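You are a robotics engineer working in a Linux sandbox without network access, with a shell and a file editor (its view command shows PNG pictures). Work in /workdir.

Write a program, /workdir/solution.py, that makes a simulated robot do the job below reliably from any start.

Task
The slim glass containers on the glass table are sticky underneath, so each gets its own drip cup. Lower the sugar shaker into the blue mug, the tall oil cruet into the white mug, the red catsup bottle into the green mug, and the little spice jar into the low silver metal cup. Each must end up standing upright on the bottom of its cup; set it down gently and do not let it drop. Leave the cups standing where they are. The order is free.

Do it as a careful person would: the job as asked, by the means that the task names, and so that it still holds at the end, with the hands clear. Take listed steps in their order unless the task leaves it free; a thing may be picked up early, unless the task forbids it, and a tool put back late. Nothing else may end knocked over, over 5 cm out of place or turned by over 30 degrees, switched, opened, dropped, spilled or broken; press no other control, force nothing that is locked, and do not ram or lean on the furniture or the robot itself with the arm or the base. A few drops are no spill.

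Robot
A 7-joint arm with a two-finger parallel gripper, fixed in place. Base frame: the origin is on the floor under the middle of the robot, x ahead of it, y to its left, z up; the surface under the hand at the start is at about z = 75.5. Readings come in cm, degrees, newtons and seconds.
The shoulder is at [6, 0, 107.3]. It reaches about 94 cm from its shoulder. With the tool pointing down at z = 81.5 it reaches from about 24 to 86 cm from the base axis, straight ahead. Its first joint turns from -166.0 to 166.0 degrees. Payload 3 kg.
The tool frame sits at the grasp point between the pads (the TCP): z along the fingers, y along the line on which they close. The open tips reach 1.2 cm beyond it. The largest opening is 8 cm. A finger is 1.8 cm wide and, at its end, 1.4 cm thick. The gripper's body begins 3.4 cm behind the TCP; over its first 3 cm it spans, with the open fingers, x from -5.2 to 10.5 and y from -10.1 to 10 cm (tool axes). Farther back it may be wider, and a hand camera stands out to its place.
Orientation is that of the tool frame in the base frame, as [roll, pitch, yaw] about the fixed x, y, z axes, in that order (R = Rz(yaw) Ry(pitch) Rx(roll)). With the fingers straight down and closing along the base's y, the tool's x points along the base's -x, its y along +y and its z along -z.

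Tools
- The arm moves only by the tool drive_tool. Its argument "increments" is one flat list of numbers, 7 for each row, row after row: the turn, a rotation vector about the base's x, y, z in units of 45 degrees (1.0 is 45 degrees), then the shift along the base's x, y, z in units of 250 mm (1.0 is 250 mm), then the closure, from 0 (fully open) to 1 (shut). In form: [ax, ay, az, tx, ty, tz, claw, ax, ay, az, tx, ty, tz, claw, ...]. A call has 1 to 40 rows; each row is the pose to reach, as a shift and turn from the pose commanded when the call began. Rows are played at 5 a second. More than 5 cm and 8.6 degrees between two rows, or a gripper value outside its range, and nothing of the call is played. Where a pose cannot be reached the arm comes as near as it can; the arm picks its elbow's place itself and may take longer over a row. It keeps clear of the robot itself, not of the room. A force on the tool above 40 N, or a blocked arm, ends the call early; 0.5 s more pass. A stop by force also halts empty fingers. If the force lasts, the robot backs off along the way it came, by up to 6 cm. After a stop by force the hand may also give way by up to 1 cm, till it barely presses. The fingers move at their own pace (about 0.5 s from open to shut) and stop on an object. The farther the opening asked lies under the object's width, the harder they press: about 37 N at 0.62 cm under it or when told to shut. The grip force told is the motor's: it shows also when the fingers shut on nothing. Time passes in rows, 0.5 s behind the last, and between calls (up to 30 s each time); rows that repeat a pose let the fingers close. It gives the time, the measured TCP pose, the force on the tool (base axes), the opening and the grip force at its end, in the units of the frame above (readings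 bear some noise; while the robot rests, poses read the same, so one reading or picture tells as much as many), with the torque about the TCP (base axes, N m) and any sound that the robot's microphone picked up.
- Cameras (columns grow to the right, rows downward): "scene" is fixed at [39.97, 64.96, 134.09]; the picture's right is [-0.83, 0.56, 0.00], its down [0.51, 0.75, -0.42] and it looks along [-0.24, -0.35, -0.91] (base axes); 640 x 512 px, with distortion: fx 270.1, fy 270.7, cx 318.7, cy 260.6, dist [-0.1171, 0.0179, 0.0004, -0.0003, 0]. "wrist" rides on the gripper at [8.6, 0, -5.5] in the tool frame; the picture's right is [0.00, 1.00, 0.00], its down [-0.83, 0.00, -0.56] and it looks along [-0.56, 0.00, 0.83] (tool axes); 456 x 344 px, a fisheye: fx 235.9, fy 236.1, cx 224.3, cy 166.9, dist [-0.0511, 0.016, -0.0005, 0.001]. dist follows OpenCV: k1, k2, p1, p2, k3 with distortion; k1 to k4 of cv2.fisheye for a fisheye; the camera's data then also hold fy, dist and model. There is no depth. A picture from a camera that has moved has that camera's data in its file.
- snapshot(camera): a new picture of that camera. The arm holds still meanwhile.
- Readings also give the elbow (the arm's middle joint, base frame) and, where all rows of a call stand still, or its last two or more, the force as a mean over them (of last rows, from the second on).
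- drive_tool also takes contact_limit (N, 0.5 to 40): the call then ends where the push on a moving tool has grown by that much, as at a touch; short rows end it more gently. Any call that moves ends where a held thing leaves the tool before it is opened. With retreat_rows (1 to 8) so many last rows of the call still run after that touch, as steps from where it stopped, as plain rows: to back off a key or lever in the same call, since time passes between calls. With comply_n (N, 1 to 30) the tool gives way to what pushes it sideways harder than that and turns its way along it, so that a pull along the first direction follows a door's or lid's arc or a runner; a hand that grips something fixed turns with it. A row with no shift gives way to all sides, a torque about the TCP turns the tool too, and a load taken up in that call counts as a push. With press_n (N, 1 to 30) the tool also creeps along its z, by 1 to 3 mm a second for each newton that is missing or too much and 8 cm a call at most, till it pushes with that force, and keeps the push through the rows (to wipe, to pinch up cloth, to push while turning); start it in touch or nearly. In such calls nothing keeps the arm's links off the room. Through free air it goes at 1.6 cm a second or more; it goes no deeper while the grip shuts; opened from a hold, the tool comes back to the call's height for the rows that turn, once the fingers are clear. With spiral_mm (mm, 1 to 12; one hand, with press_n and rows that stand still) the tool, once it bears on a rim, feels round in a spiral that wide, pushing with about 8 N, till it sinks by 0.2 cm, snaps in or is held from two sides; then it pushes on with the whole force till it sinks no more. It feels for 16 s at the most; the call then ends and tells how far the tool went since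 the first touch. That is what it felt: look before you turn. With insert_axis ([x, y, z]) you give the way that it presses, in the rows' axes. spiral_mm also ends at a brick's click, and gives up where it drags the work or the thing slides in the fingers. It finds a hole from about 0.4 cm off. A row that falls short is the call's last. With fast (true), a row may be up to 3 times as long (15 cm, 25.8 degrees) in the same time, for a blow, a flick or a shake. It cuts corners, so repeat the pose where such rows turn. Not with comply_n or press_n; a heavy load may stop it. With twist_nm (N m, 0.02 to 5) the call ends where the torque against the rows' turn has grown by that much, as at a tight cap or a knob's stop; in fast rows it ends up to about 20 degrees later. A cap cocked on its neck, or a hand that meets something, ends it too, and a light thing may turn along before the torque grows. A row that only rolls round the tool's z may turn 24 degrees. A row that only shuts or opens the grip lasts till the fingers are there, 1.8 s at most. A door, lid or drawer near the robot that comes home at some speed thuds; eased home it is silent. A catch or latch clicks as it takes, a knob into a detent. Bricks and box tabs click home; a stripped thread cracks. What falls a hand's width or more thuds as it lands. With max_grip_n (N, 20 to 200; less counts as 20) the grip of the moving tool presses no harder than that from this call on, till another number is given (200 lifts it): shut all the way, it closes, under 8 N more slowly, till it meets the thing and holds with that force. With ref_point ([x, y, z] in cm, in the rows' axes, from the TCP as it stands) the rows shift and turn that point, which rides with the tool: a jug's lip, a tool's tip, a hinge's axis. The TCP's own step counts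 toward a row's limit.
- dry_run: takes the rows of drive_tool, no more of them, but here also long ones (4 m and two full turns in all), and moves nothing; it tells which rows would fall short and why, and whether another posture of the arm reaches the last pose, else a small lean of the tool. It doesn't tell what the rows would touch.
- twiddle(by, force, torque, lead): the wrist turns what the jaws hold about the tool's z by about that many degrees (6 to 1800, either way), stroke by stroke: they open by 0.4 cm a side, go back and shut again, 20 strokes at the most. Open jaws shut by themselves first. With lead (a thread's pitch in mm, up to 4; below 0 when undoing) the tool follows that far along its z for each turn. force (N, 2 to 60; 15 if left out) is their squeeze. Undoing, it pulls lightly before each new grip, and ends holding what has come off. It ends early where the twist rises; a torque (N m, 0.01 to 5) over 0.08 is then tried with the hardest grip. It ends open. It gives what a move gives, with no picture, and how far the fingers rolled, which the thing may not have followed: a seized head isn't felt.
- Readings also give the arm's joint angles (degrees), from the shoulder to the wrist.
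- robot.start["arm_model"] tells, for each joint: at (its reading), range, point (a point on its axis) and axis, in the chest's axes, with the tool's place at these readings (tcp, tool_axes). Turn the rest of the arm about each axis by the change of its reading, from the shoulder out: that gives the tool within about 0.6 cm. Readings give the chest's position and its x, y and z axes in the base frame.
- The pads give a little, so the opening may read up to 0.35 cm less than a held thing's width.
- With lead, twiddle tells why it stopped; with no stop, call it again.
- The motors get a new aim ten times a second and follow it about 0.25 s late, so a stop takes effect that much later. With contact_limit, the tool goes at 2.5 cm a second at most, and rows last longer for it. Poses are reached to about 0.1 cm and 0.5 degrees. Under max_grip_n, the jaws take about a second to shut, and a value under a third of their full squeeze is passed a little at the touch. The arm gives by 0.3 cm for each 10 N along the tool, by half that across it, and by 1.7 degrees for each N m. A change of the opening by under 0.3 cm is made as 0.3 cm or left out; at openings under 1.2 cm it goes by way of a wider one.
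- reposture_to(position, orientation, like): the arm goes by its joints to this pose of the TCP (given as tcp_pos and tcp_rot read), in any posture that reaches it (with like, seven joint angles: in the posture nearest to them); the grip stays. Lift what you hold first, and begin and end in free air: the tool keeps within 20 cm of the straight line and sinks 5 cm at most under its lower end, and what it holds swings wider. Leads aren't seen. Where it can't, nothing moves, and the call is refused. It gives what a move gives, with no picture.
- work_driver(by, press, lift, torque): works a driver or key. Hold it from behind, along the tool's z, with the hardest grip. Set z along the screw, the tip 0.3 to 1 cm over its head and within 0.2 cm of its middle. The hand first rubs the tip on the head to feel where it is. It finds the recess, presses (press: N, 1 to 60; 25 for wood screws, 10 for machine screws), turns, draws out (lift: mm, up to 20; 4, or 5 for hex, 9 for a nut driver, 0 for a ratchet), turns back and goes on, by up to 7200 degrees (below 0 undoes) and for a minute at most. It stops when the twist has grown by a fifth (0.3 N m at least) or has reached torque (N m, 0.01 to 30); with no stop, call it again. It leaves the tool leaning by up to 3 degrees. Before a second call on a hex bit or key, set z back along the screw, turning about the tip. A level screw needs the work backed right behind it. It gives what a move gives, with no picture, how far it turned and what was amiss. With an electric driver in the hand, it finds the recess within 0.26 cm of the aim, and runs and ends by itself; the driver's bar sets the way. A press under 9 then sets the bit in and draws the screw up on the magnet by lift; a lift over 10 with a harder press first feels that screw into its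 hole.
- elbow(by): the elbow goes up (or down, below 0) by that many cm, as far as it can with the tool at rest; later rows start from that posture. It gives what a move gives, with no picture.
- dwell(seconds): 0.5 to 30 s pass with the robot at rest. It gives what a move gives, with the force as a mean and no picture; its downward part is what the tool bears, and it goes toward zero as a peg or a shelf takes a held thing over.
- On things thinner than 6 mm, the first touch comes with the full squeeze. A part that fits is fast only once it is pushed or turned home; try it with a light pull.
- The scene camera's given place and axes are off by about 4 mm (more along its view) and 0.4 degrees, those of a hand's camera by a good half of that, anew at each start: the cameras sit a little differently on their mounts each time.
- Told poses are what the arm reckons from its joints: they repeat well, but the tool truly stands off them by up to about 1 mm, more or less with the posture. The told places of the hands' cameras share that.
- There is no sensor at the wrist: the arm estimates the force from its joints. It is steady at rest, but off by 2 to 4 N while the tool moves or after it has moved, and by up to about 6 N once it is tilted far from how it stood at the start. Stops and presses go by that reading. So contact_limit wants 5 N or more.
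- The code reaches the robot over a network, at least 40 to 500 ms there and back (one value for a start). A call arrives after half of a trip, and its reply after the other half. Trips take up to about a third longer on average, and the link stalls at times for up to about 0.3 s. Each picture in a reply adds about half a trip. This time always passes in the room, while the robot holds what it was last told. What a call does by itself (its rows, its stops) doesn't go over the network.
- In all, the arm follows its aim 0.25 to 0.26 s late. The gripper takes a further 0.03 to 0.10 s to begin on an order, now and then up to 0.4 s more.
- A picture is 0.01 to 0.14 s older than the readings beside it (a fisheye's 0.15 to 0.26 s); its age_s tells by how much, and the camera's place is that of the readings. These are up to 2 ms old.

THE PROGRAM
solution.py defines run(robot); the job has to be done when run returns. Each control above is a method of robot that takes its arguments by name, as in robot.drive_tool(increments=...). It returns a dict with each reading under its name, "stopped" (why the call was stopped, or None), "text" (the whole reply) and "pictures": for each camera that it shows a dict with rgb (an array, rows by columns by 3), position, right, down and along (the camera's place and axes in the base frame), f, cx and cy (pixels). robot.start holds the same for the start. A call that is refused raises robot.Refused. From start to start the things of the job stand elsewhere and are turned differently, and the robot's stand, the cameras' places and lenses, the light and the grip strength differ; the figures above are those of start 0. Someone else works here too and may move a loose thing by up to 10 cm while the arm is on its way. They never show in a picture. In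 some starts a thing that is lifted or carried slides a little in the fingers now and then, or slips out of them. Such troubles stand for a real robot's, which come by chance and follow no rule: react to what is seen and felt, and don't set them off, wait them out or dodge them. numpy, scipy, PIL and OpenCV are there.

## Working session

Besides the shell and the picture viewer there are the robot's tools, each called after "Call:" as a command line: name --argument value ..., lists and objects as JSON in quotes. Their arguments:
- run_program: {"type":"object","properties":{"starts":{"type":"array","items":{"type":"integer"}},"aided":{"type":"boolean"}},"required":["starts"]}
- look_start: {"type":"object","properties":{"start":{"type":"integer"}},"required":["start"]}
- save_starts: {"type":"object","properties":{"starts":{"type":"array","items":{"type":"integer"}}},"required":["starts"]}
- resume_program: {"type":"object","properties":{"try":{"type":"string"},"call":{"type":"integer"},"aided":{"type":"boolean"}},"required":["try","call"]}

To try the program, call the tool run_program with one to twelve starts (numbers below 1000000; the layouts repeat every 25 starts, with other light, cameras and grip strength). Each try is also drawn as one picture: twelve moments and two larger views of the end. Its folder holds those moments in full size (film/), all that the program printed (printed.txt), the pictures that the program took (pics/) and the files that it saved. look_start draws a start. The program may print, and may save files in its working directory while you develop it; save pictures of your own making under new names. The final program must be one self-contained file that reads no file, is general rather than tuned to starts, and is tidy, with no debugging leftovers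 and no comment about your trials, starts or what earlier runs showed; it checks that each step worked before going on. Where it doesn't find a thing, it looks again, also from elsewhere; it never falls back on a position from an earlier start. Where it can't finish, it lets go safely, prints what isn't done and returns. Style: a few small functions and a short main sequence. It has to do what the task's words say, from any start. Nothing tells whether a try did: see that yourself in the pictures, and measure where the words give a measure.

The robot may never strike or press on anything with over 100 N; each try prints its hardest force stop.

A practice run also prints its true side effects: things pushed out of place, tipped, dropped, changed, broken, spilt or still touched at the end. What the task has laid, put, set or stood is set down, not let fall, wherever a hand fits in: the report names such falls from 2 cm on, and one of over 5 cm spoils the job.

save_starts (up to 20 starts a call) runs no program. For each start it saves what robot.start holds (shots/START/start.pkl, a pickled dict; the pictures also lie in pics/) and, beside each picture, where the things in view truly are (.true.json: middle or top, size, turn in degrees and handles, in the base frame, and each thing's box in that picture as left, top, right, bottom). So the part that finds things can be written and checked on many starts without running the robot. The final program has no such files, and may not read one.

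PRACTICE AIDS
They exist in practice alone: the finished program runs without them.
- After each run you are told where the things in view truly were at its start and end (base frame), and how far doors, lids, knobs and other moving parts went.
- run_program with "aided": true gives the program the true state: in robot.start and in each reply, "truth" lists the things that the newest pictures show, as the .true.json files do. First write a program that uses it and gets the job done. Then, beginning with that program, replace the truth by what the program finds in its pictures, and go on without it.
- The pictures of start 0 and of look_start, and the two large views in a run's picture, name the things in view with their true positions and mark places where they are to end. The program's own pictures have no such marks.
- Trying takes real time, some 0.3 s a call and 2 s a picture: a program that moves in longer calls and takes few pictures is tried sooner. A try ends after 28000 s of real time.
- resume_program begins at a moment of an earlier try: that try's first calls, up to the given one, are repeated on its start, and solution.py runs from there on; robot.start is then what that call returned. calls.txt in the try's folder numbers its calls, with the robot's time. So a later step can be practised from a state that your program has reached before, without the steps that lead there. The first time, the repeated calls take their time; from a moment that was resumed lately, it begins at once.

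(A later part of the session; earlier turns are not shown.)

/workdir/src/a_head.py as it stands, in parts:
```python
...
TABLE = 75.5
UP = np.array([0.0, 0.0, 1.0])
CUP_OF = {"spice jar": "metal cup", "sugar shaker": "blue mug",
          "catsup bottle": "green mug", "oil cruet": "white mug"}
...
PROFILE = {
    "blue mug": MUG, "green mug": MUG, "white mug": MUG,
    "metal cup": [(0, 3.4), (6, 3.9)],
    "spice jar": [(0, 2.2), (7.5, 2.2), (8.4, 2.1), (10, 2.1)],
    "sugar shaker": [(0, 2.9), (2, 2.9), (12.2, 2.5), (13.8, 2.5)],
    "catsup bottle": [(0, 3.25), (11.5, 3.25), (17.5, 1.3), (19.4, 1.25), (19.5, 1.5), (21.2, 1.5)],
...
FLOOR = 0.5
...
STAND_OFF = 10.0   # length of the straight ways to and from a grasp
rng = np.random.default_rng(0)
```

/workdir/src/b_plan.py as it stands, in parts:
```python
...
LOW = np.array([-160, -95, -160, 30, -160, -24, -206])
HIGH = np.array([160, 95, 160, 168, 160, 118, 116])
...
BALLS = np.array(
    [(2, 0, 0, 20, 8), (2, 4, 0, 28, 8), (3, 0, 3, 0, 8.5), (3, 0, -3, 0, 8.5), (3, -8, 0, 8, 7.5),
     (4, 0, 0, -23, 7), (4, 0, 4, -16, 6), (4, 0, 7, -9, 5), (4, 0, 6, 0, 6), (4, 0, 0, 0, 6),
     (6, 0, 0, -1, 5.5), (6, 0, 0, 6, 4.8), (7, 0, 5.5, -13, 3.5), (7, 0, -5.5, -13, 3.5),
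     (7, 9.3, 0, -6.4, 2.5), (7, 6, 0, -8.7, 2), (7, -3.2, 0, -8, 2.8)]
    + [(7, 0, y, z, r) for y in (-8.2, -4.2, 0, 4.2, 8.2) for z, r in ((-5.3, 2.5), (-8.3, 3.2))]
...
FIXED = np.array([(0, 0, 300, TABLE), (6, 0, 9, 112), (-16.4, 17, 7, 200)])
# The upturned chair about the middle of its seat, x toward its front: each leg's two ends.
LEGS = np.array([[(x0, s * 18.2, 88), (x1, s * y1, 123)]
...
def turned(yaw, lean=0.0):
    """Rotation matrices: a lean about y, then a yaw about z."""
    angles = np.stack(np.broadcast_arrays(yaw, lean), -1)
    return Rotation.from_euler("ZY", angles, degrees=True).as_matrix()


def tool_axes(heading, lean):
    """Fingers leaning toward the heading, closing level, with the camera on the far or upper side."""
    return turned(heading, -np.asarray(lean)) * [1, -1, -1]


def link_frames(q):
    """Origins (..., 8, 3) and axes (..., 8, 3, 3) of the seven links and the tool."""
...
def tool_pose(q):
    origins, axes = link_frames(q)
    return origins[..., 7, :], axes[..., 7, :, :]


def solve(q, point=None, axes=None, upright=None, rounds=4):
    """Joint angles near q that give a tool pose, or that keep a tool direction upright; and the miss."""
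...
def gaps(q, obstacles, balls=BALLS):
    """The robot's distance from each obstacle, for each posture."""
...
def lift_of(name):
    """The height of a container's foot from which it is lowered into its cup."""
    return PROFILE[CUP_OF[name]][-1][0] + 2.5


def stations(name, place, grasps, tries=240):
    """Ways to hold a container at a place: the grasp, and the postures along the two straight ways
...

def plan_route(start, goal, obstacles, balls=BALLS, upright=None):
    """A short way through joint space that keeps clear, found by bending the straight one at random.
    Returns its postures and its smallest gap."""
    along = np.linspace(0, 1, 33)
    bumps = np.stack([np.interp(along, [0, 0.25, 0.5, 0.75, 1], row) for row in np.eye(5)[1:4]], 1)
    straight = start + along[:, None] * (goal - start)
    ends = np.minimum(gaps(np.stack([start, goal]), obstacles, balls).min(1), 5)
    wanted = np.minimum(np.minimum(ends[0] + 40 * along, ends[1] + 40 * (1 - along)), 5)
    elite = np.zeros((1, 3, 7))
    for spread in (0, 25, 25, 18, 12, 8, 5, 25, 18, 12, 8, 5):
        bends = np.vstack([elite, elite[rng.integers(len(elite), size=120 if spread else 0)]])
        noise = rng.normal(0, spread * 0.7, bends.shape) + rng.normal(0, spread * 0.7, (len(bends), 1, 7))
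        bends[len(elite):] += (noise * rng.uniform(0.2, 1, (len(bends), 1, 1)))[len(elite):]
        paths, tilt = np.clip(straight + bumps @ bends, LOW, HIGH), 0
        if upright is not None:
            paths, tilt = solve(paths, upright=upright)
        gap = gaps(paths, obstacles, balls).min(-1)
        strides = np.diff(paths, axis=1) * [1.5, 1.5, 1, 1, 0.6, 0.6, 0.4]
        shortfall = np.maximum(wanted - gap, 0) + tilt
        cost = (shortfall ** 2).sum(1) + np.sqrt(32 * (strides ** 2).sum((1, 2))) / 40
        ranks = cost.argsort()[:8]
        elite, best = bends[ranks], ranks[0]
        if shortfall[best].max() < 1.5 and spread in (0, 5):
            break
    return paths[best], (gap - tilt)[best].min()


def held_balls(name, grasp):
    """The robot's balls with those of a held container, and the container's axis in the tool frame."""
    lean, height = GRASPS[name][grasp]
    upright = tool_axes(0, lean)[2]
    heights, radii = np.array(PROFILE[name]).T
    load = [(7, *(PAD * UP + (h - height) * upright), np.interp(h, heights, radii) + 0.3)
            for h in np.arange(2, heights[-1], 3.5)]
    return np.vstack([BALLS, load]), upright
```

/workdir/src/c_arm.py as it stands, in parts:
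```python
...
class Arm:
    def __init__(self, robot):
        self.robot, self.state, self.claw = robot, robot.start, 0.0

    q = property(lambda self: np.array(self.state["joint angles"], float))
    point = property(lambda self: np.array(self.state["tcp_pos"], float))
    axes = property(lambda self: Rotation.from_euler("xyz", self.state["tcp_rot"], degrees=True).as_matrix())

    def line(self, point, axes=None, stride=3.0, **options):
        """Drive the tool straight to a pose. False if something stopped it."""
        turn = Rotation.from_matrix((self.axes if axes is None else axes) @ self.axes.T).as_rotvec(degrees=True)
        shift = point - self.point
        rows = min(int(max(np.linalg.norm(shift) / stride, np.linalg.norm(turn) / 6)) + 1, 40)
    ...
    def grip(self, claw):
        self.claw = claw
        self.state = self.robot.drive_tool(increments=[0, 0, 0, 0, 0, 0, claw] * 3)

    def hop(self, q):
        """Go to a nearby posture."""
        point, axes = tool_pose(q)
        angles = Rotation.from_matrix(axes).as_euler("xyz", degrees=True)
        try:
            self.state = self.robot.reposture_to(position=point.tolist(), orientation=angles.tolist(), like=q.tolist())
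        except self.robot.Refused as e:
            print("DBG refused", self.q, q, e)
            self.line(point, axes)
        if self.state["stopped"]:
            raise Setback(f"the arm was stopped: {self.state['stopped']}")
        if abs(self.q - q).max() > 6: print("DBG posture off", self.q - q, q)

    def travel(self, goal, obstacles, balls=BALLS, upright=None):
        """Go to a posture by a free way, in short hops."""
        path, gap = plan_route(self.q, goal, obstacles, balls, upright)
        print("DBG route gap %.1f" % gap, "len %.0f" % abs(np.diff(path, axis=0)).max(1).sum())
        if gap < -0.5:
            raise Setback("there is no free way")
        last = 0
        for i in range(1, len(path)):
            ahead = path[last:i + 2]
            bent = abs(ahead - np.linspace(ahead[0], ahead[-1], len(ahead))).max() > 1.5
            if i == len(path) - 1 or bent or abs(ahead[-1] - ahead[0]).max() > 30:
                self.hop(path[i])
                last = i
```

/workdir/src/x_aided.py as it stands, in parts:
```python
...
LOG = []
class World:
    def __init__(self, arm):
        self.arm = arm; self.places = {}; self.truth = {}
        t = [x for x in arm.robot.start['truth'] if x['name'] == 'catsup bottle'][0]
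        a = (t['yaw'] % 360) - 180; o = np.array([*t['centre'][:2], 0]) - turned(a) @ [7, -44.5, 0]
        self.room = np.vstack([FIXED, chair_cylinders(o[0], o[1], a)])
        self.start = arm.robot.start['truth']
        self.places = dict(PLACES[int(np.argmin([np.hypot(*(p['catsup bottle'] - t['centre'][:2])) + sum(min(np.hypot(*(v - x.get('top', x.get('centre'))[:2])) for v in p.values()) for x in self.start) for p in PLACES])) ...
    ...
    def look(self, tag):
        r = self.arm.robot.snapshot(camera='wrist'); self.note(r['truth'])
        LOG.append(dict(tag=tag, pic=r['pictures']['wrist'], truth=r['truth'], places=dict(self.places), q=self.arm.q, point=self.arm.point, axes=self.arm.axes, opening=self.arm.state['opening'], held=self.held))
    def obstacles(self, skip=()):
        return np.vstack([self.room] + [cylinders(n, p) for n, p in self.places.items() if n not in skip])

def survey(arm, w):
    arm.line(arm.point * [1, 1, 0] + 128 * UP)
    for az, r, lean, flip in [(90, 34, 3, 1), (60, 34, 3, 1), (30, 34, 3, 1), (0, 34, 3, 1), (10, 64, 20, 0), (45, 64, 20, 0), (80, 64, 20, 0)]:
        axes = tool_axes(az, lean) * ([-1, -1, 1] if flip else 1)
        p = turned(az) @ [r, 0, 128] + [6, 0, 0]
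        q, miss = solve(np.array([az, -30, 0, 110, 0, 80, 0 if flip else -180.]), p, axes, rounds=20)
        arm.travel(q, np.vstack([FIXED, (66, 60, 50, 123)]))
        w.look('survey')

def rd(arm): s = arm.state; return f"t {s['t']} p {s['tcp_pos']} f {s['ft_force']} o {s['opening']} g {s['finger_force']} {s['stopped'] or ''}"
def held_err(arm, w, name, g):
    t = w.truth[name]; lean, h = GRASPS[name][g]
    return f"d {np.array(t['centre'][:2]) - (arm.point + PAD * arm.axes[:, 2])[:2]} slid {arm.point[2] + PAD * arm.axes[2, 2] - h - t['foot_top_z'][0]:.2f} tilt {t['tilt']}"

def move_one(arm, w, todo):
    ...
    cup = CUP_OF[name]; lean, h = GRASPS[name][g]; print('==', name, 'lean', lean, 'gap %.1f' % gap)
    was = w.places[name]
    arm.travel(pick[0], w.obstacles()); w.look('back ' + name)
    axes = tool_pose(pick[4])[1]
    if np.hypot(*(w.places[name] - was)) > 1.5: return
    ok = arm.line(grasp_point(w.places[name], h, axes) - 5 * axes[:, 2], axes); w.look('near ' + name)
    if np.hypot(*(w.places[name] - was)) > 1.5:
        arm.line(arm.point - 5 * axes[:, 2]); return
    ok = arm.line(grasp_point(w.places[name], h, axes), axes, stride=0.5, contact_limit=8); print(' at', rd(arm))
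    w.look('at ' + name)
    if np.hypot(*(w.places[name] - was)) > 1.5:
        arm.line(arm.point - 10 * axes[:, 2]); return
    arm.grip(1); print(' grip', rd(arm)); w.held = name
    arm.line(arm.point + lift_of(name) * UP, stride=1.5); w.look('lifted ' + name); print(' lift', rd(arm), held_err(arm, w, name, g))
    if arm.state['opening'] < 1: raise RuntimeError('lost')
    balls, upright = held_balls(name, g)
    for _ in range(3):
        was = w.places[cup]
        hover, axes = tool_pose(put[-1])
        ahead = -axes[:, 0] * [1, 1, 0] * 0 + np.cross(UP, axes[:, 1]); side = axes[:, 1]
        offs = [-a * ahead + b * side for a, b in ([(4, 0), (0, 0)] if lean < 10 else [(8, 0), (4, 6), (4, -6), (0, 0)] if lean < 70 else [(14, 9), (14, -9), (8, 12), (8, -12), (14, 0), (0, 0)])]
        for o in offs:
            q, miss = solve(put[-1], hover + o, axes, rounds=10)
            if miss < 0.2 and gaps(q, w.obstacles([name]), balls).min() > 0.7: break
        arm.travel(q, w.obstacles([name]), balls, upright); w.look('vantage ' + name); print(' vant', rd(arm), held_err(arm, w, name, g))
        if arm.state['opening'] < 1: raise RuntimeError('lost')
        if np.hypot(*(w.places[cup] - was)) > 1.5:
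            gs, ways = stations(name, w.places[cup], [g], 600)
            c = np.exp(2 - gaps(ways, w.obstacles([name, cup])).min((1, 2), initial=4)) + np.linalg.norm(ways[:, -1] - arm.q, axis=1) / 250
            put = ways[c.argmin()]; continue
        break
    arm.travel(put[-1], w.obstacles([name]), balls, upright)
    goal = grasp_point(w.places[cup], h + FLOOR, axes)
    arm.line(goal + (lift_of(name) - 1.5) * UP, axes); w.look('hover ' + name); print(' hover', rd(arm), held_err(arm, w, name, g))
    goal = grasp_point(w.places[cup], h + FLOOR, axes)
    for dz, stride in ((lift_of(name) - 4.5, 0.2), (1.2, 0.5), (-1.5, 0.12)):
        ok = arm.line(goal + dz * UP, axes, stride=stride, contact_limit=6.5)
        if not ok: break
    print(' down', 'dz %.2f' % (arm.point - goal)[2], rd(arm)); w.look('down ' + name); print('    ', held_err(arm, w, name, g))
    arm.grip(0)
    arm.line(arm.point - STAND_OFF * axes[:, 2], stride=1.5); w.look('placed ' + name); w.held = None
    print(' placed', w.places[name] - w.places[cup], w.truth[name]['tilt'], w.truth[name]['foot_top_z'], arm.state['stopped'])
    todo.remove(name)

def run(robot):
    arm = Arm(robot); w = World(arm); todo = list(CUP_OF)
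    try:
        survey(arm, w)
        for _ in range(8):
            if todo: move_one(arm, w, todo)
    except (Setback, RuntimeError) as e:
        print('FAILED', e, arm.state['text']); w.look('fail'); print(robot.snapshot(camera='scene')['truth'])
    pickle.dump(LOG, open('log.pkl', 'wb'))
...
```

View /workdir/dev/o.png

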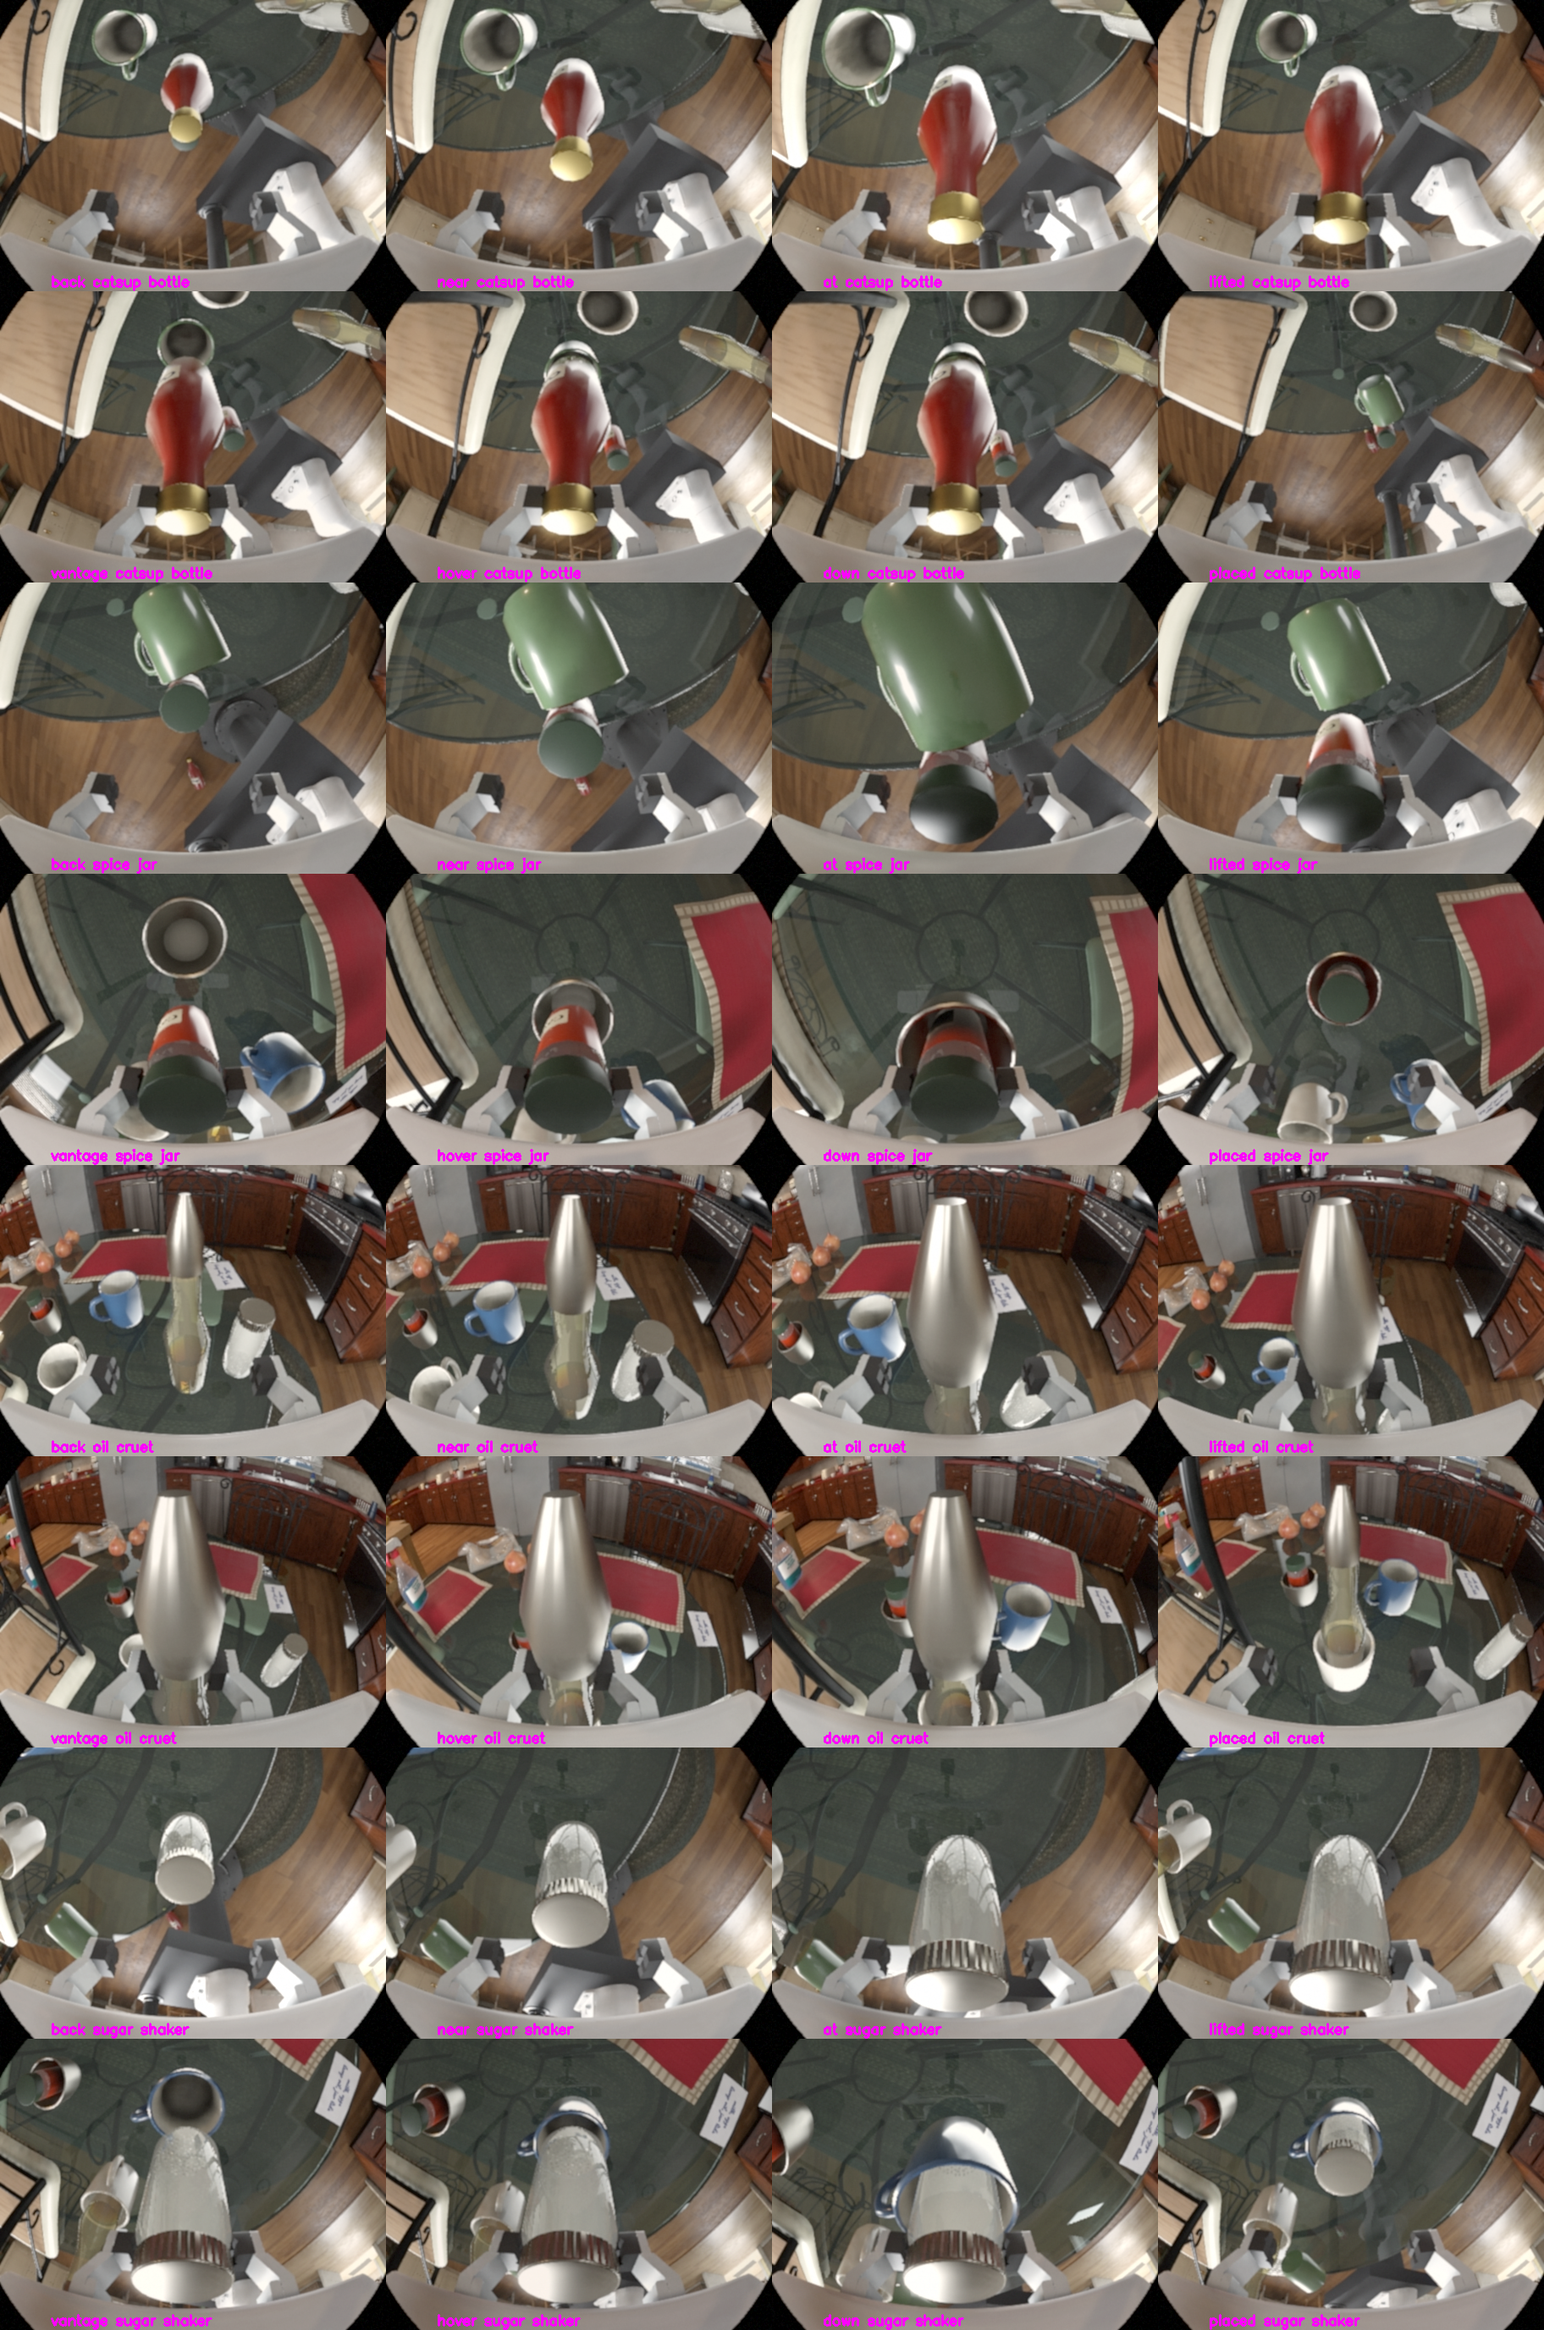

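```bash
cd /workdir; sed -n 62,70p runs/012_start16/calls.txt; cat > src/x_ins.py <<'E'

import time
np.set_printoptions(precision=2, suppress=True, linewidth=200)
def run(robot):
    arm = Arm(robot); arm.claw = 1.0
    mug = np.array([23.0, 54.7]); axes = arm.axes
    base = lambda: arm.point + 20.3 * arm.axes[:, 2]
    def truth():
        T = robot.snapshot(camera='wrist')['truth']
        return [(t['name'][:4], t.get('centre', t.get('top')), t.get('tilt')) for t in T if 'catsup' in t['name'] or ('mug' in t['name'] and 'top' in t and t['top'][0] < 28)]
    def to(xy, z, **k):
        return arm.line(arm.point + np.r_[xy, z] - base(), **k)
    for off in [(0, 0), (-.15, 0), (.15, 0), (0, -.15), (0, .15), (-.3, 0), (0, -.3), (.3, 0), (0, .3)]:
        t0 = time.time()
        to(mug + off, 86.6); to(mug + off, 85.9); to(mug + off, 85.4); b0 = base()
        ok = to(mug + off, 84.4, stride=0.2, contact_limit=6)
        print(off, 'before', b0[:2] - mug, 'after', base() - [*mug, 85], 'IN' if ok else 'RIM', arm.state['ft_force'], arm.state['torque'], arm.state['t'], '%.0fs' % (time.time() - t0))
        arm.line(arm.point + 2 * UP, axes)
    print(truth())
    for off in [(.5, 0), (0, -.5), (-.5, .4)]:
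        t0 = time.time()
        to(mug + off, 86.6); to(mug + off, 85.2)
        arm.state = robot.drive_tool(increments=[0, 0, 0, 0, 0, 0, 1] * 3, press_n=5, spiral_mm=7, insert_axis=[0, 0, -1])
        print(off, 'spiral', base() - [*mug, 85], arm.state['t'], '%.0fs' % (time.time() - t0), [l for l in arm.state['text'].split('\n') if ':' not in l[:16] or 'force' in l], truth())
        arm.line(arm.point + (87 - base()[2]) * UP, axes)
E
cat src/a_head.py src/b_plan.py src/c_arm.py src/x_ins.py > solution.py
```

```text
62 86.1 s reposture_to
63 87.9 s reposture_to
64 88.6 s drive_tool
65 88.7 s snapshot
66 91.5 s drive_tool
67 91.6 s snapshot
68 93.0 s drive_tool
69 95.7 s drive_tool
70 95.7 s snapshot
```

Call:
resume_program --try "012_start16" --call 64 --aided true

```text
start 16: the program ran to its end; ended at 189 s after 61 calls; force stops 0; side effects: syrup is still touched; picture: runs/013_start16/film.png
truly, at the start (base frame, cm): sugar shaker middle [43.2, 27.6, 82.2], turned 149.0 degrees; spice jar middle [11.9, 39.6, 80.5], turned -173.0 degrees; grounds cup top [48.1, 71.2, 75.9], turned -49.0 degrees; oil cruet middle [39.6, 36.5, 86.5], turned -66.0 degrees; mug top [34.4, 54.9, 76.1], turned 9.0 degrees; catsup bottle middle [20.0, 43.0, 86.1], turned 180.0 degrees; mug top [23.0, 54.7, 76.1], turned -153.0 degrees; cruet stopper middle [39.6, 36.5, 100.8], turned -66.0 degrees; shaker cap middle [43.2, 27.6, 88.5], turned 149.0 degrees
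truly, at the end (base frame, cm): sugar shaker middle [43.2, 27.6, 82.2], turned 149.0 degrees; mug top [53.6, 51.1, 76.1], turned 133.0 degrees; spice jar middle [11.9, 39.6, 80.5], turned -173.0 degrees; grounds cup top [48.1, 71.2, 75.9], turned -49.0 degrees; oil cruet middle [39.6, 36.5, 86.5], turned -66.0 degrees; mug top [34.4, 54.9, 76.1], turned 9.0 degrees; catsup bottle middle [21.9, 55.0, 97.3], turned -176.0 degrees; mug top [23.3, 54.6, 76.1], turned -154.0 degrees; cruet stopper middle [39.6, 36.5, 100.8], turned -66.0 degrees; mug middle [21.9, 54.0, 80.3], turned -154.0 degrees; mug middle [36.0, 55.1, 80.3], turned 9.0 degrees; shaker cap middle [43.2, 27.6, 88.5], turned 149.0 degrees; mug middle [52.6, 52.2, 80.3], turned 133.0 degrees; tin cup middle [48.1, 71.2, 78.5], turned -49.0 degrees
(0, 0) before [0.02 0.03] after [-0.02  0.01 -0.62] IN [0.7, 0.1, -5.0] [-0.09, 0.0, 0.22] 92.7 9s
(-0.15, 0) before [-0.22  0.03] after [-0.1  -0.05 -0.63] IN [-0.3, -0.5, -5.8] [0.06, -0.06, 0.15] 97.5 11s
(0.15, 0) before [0.17 0.05] after [0.19 0.06 0.  ] RIM [-0.2, -1.5, -2.9] [0.21, 0.06, 0.16] 102.1 14s
(0, -0.15) before [-0.03 -0.15] after [ 0.05 -0.15 -0.52] IN [0.3, 0.1, -6.2] [0.02, -0.03, 0.21] 106.8 12s
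(0, 0.15) before [-0.05  0.2 ] after [-0.01  0.13 -0.05] RIM [2.0, -1.4, -4.9] [0.33, 0.08, 0.28] 111.6 12s
(-0.3, 0) before [-0.35  0.01] after [-0.33 -0.01  0.06] RIM [1.9, 0.2, -4.5] [-0.02, 0.13, 0.15] 116.4 11s
(0, -0.3) before [-0.   -0.31] after [ 0.  -0.3 -0.6] IN [0.1, 0.8, -4.9] [-0.04, 0.02, 0.07] 121.2 13s
(0.3, 0) before [0.3  0.06] after [ 0.32 -0.02  0.03] RIM [-0.3, -1.1, -4.8] [0.13, 0.03, 0.26] 125.7 14s
(0, 0.3) before [-0.02  0.26] after [0.01 0.26 0.01] RIM [0.9, -0.2, -2.9] [-0.17, -0.01, 0.34] 130.3 12s
[('cats', [22.9, 55.0, 97.5], 0), ('mug', [23.0, 54.7, 76.1], None)]
(0.5, 0) spiral [ 0.41 -0.23  0.03] 150.1 60s ['ft_force: [2.6, 0.9, -2.6]', 'mean force: [0.41, -0.68, -1.89]', 'finger_force: 29.3', "joints allow a turn about the tool's z of: [250.0, -70.0]", 'the tool went since the first touch: [-0.23, -0.47, 0.02]'] [('cats', [23.6, 54.5, 95.6], 1), ('mug', [23.1, 54.7, 76.1], None)]
(0, -0.5) spiral [-0.25 -0.2  -7.77] 167.6 61s ['ft_force: [1.0, -0.7, -5.6]', 'mean force: [0.86, -0.4, -3.81]', 'finger_force: 28.6', "joints allow a turn about the tool's z of: [250.0, -80.0]", 'the tool went since the first touch: [-0.22, 0.33, -7.76]'] [('cats', [23.0, 54.7, 87.8], 1), ('mug', [23.2, 54.6, 76.1], None)]
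(-0.5, 0.4) spiral [-0.76  0.43  0.03] 187.8 61s ['ft_force: [2.0, -1.5, -1.1]', 'mean force: [0.95, -0.36, -1.99]', 'finger_force: 29.0', "joints allow a turn about the tool's z of: [250.0, -80.0]", 'the tool went since the first touch: [-0.5, -0.21, -0.06]'] [('cats', [22.2, 55.1, 95.6], 1), ('mug', [23.1, 54.6, 76.3], None)]
```

```bash
cd /workdir; cat runs/$(ls -t runs | head -1)/printed.txt; nproc; uptime
```

```text
(0, 0) before [0.02 0.03] after [-0.02  0.01 -0.62] IN [0.7, 0.1, -5.0] [-0.09, 0.0, 0.22] 92.7 9s
(-0.15, 0) before [-0.22  0.03] after [-0.1  -0.05 -0.63] IN [-0.3, -0.5, -5.8] [0.06, -0.06, 0.15] 97.5 11s
(0.15, 0) before [0.17 0.05] after [0.19 0.06 0.  ] RIM [-0.2, -1.5, -2.9] [0.21, 0.06, 0.16] 102.1 14s
(0, -0.15) before [-0.03 -0.15] after [ 0.05 -0.15 -0.52] IN [0.3, 0.1, -6.2] [0.02, -0.03, 0.21] 106.8 12s
(0, 0.15) before [-0.05  0.2 ] after [-0.01  0.13 -0.05] RIM [2.0, -1.4, -4.9] [0.33, 0.08, 0.28] 111.6 12s
(-0.3, 0) before [-0.35  0.01] after [-0.33 -0.01  0.06] RIM [1.9, 0.2, -4.5] [-0.02, 0.13, 0.15] 116.4 11s
(0, -0.3) before [-0.   -0.31] after [ 0.  -0.3 -0.6] IN [0.1, 0.8, -4.9] [-0.04, 0.02, 0.07] 121.2 13s
(0.3, 0) before [0.3  0.06] after [ 0.32 -0.02  0.03] RIM [-0.3, -1.1, -4.8] [0.13, 0.03, 0.26] 125.7 14s
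(0, 0.3) before [-0.02  0.26] after [0.01 0.26 0.01] RIM [0.9, -0.2, -2.9] [-0.17, -0.01, 0.34] 130.3 12s
[('cats', [22.9, 55.0, 97.5], 0), ('mug', [23.0, 54.7, 76.1], None)]
(0.5, 0) spiral [ 0.41 -0.23  0.03] 150.1 60s ['ft_force: [2.6, 0.9, -2.6]', 'mean force: [0.41, -0.68, -1.89]', 'finger_force: 29.3', "joints allow a turn about the tool's z of: [250.0, -70.0]", 'the tool went since the first touch: [-0.23, -0.47, 0.02]'] [('cats', [23.6, 54.5, 95.6], 1), ('mug', [23.1, 54.7, 76.1], None)]
(0, -0.5) spiral [-0.25 -0.2  -7.77] 167.6 61s ['ft_force: [1.0, -0.7, -5.6]', 'mean force: [0.86, -0.4, -3.81]', 'finger_force: 28.6', "joints allow a turn about the tool's z of: [250.0, -80.0]", 'the tool went since the first touch: [-0.22, 0.33, -7.76]'] [('cats', [23.0, 54.7, 87.8], 1), ('mug', [23.2, 54.6, 76.1], None)]
(-0.5, 0.4) spiral [-0.76  0.43  0.03] 187.8 61s ['ft_force: [2.0, -1.5, -1.1]', 'mean force: [0.95, -0.36, -1.99]', 'finger_force: 29.0', "joints allow a turn about the tool's z of: [250.0, -80.0]", 'the tool went since the first touch: [-0.5, -0.21, -0.06]'] [('cats', [22.2, 55.1, 95.6], 1), ('mug', [23.1, 54.6, 76.3], None)]
2
 23:53:05 up  1:58,  0 users,  load average: 0.00, 0.00, 0.06
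```

```bash
cd /workdir; python - <<'E'
s=open('src/b_plan.py').read()
a=s.index('def plan_route'); b=s.index('def held_balls')
s=s[:a]+'''def plan_route(start, goal, obstacles, balls=BALLS, upright=None):
    """A short way through joint space that keeps clear, found by bending the straight one at random.
    Returns its postures, and by how much it comes nearer to something than wanted."""
    along = np.linspace(0, 1, 33)
    bumps = np.stack([np.interp(along, [0, 0.25, 0.5, 0.75, 1], row) for row in np.eye(5)[1:4]], 1)
    straight = start + along[:, None] * (goal - start)
    ends = gaps(np.stack([start, goal]), obstacles, balls).min(1)
    growth = abs(goal - start).max() / 12
    wanted = np.minimum(np.minimum(ends[0] + growth * along, ends[1] + growth * (1 - along)), 4)
    elite = np.zeros((1, 3, 7))
    for spread in (0, 20, 20, 14, 9, 6, 4, 30, 20, 14, 9, 6, 4, 30, 20, 14, 9, 6, 4):
        parents = elite[rng.integers(len(elite), size=100 if spread else 0)]
        noise = rng.normal(size=parents.shape) + rng.normal(size=(len(parents), 1, 7))
        bends = np.vstack([elite, parents + spread * noise * rng.uniform(0.1, 0.7, (len(parents), 1, 1))])
        paths, tilt = np.clip(straight + bumps @ bends, LOW, HIGH), 0
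        if upright is not None:
            paths, tilt = solve(paths, upright=upright)
        shortfall = np.maximum(wanted - gaps(paths, obstacles, balls).min(-1), 0) + tilt
        strides = np.diff(paths, axis=1) * [1.5, 1.5, 1, 1, 0.6, 0.6, 0.4]
        cost = (shortfall ** 2).sum(1) + np.sqrt(32 * (strides ** 2).sum((1, 2))) / 20
        ranks = cost.argsort()[:8]
        elite, best = bends[ranks], ranks[0]
        if shortfall[best].max() < 1 and spread < 5:
            break
    return paths[best], shortfall[best].max()


'''+s[b:]
s+='''

def ball_centres(q, balls):
    origins, axes = link_frames(q)
    link = balls[:, 0].astype(int)
    return origins[..., link, :] + (axes[..., link, :, :] * balls[:, None, 1:4]).sum(-1)


def blocked(eye, points, centres, radii):
    """Which points a ball hides from the eye."""
    rays, offsets = points - eye, centres - eye
    length = np.linalg.norm(rays, axis=-1, keepdims=True)
    near = (rays / length) @ offsets.swapaxes(-1, -2)
    passing = (offsets ** 2).sum(-1)[..., None, :] - near ** 2
    return ((passing < radii ** 2) & (near > 0) & (near < length)).any(-1)


def column(name, place):
    """A standing thing as a stack of balls (x, y, z, radius)."""
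    heights, radii = np.array(PROFILE[name]).T
    return np.array([(*place, TABLE + h, np.interp(h, heights, radii)) for h in np.arange(1, heights[-1] - 0.5, 1.5)])


def plan_view(q, name, places, obstacles, mount, balls=BALLS, upright=None, skip=()):
    """A posture near q from which the wrist camera sees the top of a thing well."""
    tries = q + rng.normal(size=(1200, 7)) * [1, 0.7, 1, 1, 1, 1, 2] * rng.uniform(0, 22, (1200, 1))
    tries, tilt = solve(np.clip(tries, LOW, HIGH), upright=upright) if upright is not None else (np.clip(tries, LOW, HIGH), 0)
    point, axes = tool_pose(tries)
    eye, look = (point + axes @ mount[0])[:, None], axes @ mount[1]
    height, radius = PROFILE[name][-1]
    ring = turned(np.arange(0, 360, 30))[..., 0] * (radius + 0.7) + (*places[name], TABLE + height)
    local = (ring - eye) @ look
    inside = (abs(local[..., 0]) < 1.1 * local[..., 2]) & (abs(local[..., 1]) < 0.8 * local[..., 2])
    hand = balls[(balls[:, 0] == 7) & (balls[:, 3] > -6)]
    others = np.vstack([column(n, p) for n, p in places.items() if n != name and n not in skip])
    seen = inside & ~blocked(eye, ring, ball_centres(tries, hand), hand[:, 4]) & ~blocked(eye, ring, others[:, :3], others[:, 3])
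    distance = np.linalg.norm(local, axis=-1).mean(1)
    cost = (8 * (1 - seen.mean(1)) + np.exp(1.5 - gaps(tries, obstacles, balls).min(-1)) + tilt
            + np.linalg.norm(tries - q, axis=1) / 40 + distance / 15)
    best = cost.argmin(); print("DBG view seen %.2f dist %.0f dq %.0f" % (seen[best].mean(), distance[best], abs(tries[best] - q).max()))
    return tries[best]
'''
s=s.replace("""    origins, axes = link_frames(q)
    link = balls[:, 0].astype(int)
    centres = origins[..., link, :] + (axes[..., link, :, :] * balls[:, None, 1:4]).sum(-1)
    x, y, z = np.moveaxis(centres.astype(np.float32), -1, 0)""","""    x, y, z = np.moveaxis(ball_centres(q, balls).astype(np.float32), -1, 0)""")
s=s.replace("for h in np.arange(2, heights[-1], 3.5)]","for h in np.arange(2, heights[-1], 2.5)]")
s=s.replace("# The upturned chair about","""# Till the chair has been found, its legs could stand anywhere.
UNSEEN = np.array([(6 + 72 * np.cos(a), 72 * np.sin(a), 44, 123) for a in np.radians(range(-30, 151, 20))])
# The upturned chair about""")
open('src/b_plan.py','w').write(s)
s=open('src/c_arm.py').read()
s=s.replace("""        path, gap = plan_route(self.q, goal, obstacles, balls, upright)
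        print("DBG route gap %.1f" % gap, "len %.0f" % abs(np.diff(path, axis=0)).max(1).sum())
        if gap < -0.5:""","""        path, shortfall = plan_route(self.q, goal, obstacles, balls, upright)
        print("DBG route short %.1f" % shortfall, "len %.0f" % abs(np.diff(path, axis=0)).max(1).sum(), "t", self.state["t"])
        if shortfall > 2.5:""").replace(".max() > 1.5\n",".max() > 2\n").replace(".max() > 30:",".max() > 50:")
s=s.replace("""        if abs(self.q - q).max() > 6: print("DBG posture off", self.q - q, q)
""","""        off = np.linalg.norm(link_frames(self.q)[0] - link_frames(q)[0], axis=-1).max()
        if off > 1.5: print("DBG posture off %.1f" % off, self.q - q, q)
""")
open('src/c_arm.py','w').write(s)
s=open('src/x_aided.py').read()
a=s.index('def survey'); b=s.index('def rd')
s=s[:a]+'''def survey(arm, w):
    arm.line(arm.point * [1, 1, 0] + 129 * UP, stride=4.5)
    inner = [(90, 34, 3, 1), (60, 34, 3, 1), (30, 34, 3, 1), (0, 34, 3, 1)]; outer = [(10, 64, 20, 0), (45, 64, 20, 0), (80, 64, 20, 0)]
    if arm.q[0] + arm.q[2] < 45: inner.reverse(); outer.reverse()
    for az, r, lean, flip in inner + outer:
        axes = tool_axes(az, lean) * ([-1, -1, 1] if flip else 1)
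        p = turned(az) @ [r, 0, 129] + [6, 0, 0]
        q, miss = solve(np.array([az, -30, 0, 110, 0, 80, 0 if flip else -180.]), p, axes, rounds=20)
        arm.travel(q, np.vstack([FIXED, UNSEEN]))
        w.look('survey')

'''+s[b:]
s=s.replace("        r = self.arm.robot.snapshot(camera='wrist'); self.note","        if tag[:4] in ('back', 'near', 'vant', 'surv'): self.arm.state = self.arm.robot.dwell(seconds=0.5)\n        r = self.arm.robot.snapshot(camera='wrist'); self.note")
s=s.replace("        self.start = arm","""        p = arm.robot.start['pictures']['wrist']
        self.mount = (np.array(p['position']) - arm.point) @ arm.axes, arm.axes.T @ np.array([p['right'], p['down'], p['along']]).T
        self.start = arm""")
a=s.index("    arm.grip(1); print"); 
s=s[:a]+'''    arm.grip(1); print(' grip', rd(arm)); w.held = name
    up = arm.axes.T @ UP; foot = arm.axes.T @ (np.r_[w.places[name], TABLE] - arm.point)
    arm.line(arm.point + lift_of(name) * UP, stride=2); w.look('lifted ' + name); print(' lift', rd(arm), held_err(arm, w, name, g))
    if arm.state['opening'] < 1 or arm.state['stopped']: raise RuntimeError('lost')
    balls, upright = held_balls(name, g)
    for _ in range(3):
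        was = w.places[cup]
        q = plan_view(put[-1], cup, w.places, w.obstacles([name]), w.mount, balls, upright, [name])
        arm.travel(q, w.obstacles([name]), balls, upright); w.look('vantage ' + name); print(' vant', rd(arm), held_err(arm, w, name, g))
        if arm.state['opening'] < 1: raise RuntimeError('lost')
        if np.hypot(*(w.places[cup] - was)) > 1.5:
            gs, ways = stations(name, w.places[cup], [g], 600)
            c = np.exp(2 - gaps(ways, w.obstacles([name, cup])).min((1, 2), initial=4)) + np.linalg.norm(ways[:, -1] - arm.q, axis=1) / 250
            put = ways[c.argmin()]; continue
        break
    arm.travel(put[-1], w.obstacles([name]), balls, upright); axes = tool_pose(put[-1])[1]
    w.look('hover ' + name); print(' hover', rd(arm), held_err(arm, w, name, g))
    base = lambda: arm.point + arm.axes @ foot
    rim = TABLE + PROFILE[cup][-1][0]
    def to(xy, z, stride): return arm.line(arm.point + np.r_[xy, z] - base(), stride=stride, contact_limit=6)
    for k, off in enumerate([(0, 0)] + [0.3 * turned(a)[:2, 0] for a in (0, 180, 60, 240, 120, 300)]):
        xy = w.places[cup] + off
        if to(xy, rim + 0.9, 0.5) and to(xy, rim + 0.4, 0.5) and to(xy, rim - 1.2, 0.25): break
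        print(' EVENT rim', k, base() - [*w.places[cup], rim], rd(arm), held_err(arm, w, name, g))
        arm.line(arm.point + 1.4 * UP, axes)
    else: raise RuntimeError('rim')
    if to(xy, TABLE + FLOOR + 0.9, 0.5): to(xy, TABLE + FLOOR - 1.0, 0.15)
    print(' down', base() - [*w.places[cup], TABLE + FLOOR], rd(arm)); w.look('down ' + name); print('    ', held_err(arm, w, name, g))
    if w.truth[name]['foot_top_z'][0] > 77.5: raise RuntimeError('high')
    arm.grip(0)
    arm.line(arm.point - STAND_OFF * axes[:, 2], stride=2); w.look('placed ' + name); w.held = None
    print(' placed', w.places[name] - w.places[cup], w.truth[name]['tilt'], w.truth[name]['foot_top_z'], arm.state['stopped'])
    todo.remove(name)

def run(robot):
    import builtins, time
    global print
    lines = []; t0 = time.time()
    def print(*a): lines.append(' '.join(map(str, a)))
    arm = Arm(robot); w = World(arm); todo = list(CUP_OF)
    try:
        survey(arm, w)
        for _ in range(8):
            if todo: move_one(arm, w, todo)
    except Exception as e:
        print('FAILED', repr(e), arm.state['text']); w.look('fail'); print(robot.snapshot(camera='scene')['truth'])
        arm.state = robot.dwell(seconds=2); w.look('fail'); print(robot.snapshot(camera='scene')['truth'])
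    pickle.dump(LOG, open('log.pkl', 'wb')); open('log.txt', 'w').write('\\n'.join(lines))
    builtins.print('todo', todo, 'wall %.0f' % (time.time() - t0))
'''
s=s.replace("axes, stride=0.5, contact_limit=8)","axes, stride=1.0)")
open('src/x_aided.py','w').write(s)
E
cat src/a_head.py src/b_plan.py src/c_arm.py src/x_places.py src/x_aided.py > solution.py
cat > dev/fake.py <<'E'
# kinematic stand-in for the robot: catches errors in the program before a real try
import sys,pickle,json,numpy as np,os
from scipy.spatial.transform import Rotation as Rot
G={}; exec(open('/workdir/solution.py').read(),G)
class Fake:
    class Refused(Exception): pass
    def __init__(s,n):
        s.start=pickle.load(open(f'/workdir/shots/{n}/start.pkl','rb')); s.q=np.array(s.start['joint angles']); s.t=0; s.o=8
        s.start['truth']=json.load(open(f'/workdir/shots/{n}/pics/000_scene.true.json'))['things']+json.load(open(f'/workdir/shots/{n}/pics/000_wrist.true.json'))['things']
    def st(s):
        p,R=G['tool_pose'](s.q); return {'t':round(s.t,1),'tcp_pos':list(p),'tcp_rot':Rot.from_matrix(R).as_euler('xyz',degrees=True),'joint angles':s.q,'stopped':None,'opening':s.o,'ft_force':0,'finger_force':0,'text':''}
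    def drive_tool(s,increments,**k):
        p,R=G['tool_pose'](s.q)
        for r in np.reshape(increments,(-1,7)):
            s.q=G['solve'](s.q,p+25*r[3:6],Rot.from_rotvec(r[:3]*45,degrees=True).as_matrix()@R)[0]; s.t+=.2; s.o=8-4*r[6]
        s.t+=.7; return s.st()
    def reposture_to(s,position,orientation,like): s.t+=.9+.03*abs(s.q-like).max(); s.q=np.array(like); return s.st()
    def dwell(s,seconds): s.t+=seconds; return s.st()
    def snapshot(s,camera): return dict(truth=[],pictures={camera:None})
os.chdir('/tmp')
for n in map(int,sys.argv[1:]):
    f=Fake(n); G['World'].note=lambda self,t:self.truth.update({k:dict(centre=[0,0],foot_top_z=[76,0],tilt=0) for k in G['CUP_OF']}) or (self.held and self.places.update({self.held:f.st()['tcp_pos'][:2]+np.zeros(2)}))
    G['run'](f); L=open('log.txt').read().split('\n'); print(n,'t',f.t,[l[:200] for l in L if 'FAIL' in l],' '.join(l.split()[3]+'/'+l.split()[5] for l in L if 'DBG route' in l),' '.join('|'.join(l.split()[3::2]) for l in L if 'DBG view' in l))
E
python dev/fake.py 16 10 2 0 20 4
```

```text
todo [] wall 14
16 t 178.83562717380556 [] 0.0/49 0.1/30 0.5/30 0.5/30 0.4/180 0.0/35 0.0/35 0.0/214 0.0/40 0.0/32 0.1/206 0.8/25 0.0/6 0.0/202 0.6/142 0.2/17 0.2/108 0.0/15 0.7/19 1.00|22|12 1.00|32|6 1.00|16|6 1.00|47|19
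todo [] wall 16
10 t 184.5061350891319 [] 0.3/109 0.5/30 0.5/30 0.1/30 0.1/180 0.0/35 0.0/35 0.0/239 0.0/50 0.0/29 0.0/48 0.0/39 0.0/43 0.2/179 0.6/23 0.0/6 0.0/179 0.1/108 0.1/15 1.00|24|7 1.00|35|18 1.00|32|6 1.00|17|4
todo [] wall 15
2 t 167.71181215811743 [] 0.0/29 0.1/30 0.5/30 0.5/30 0.4/180 0.0/35 0.0/35 0.0/206 0.0/47 0.0/10 0.2/74 0.2/19 0.0/23 0.0/67 0.0/30 0.0/8 0.0/126 0.1/160 0.2/17 0.83|43|10 1.00|25|11 1.00|33|8 1.00|18|5
todo [] wall 14
0 t 173.9850223978745 [] 0.0/57 0.5/30 0.5/30 0.1/30 0.1/180 0.0/35 0.0/35 0.7/151 0.2/194 0.2/6 0.1/69 0.1/71 0.1/26 0.0/114 0.0/24 0.0/4 1.0/175 0.0/45 0.3/16 1.00|27|6 1.00|38|18 1.00|24|4 1.00|30|16
todo [] wall 12
20 t 171.16105692574425 [] 0.2/68 0.5/30 0.5/30 0.1/30 0.1/180 0.0/35 0.0/35 0.9/212 0.0/49 0.0/23 0.1/138 0.0/97 0.7/23 0.0/75 0.4/100 0.4/7 0.0/58 0.9/46 0.0/9 1.00|39|14 1.00|37|23 1.00|26|7 1.00|32|9
todo [] wall 13
4 t 171.8672360871463 [] 0.2/73 0.5/30 0.5/30 0.1/30 0.1/180 0.0/35 0.0/35 0.0/43 0.9/38 0.0/8 0.0/94 0.2/158 0.0/5 0.5/210 0.0/42 0.8/15 0.0/86 0.0/46 0.0/31 1.00|32|8 1.00|21|5 1.00|44|15 1.00|21|11
```

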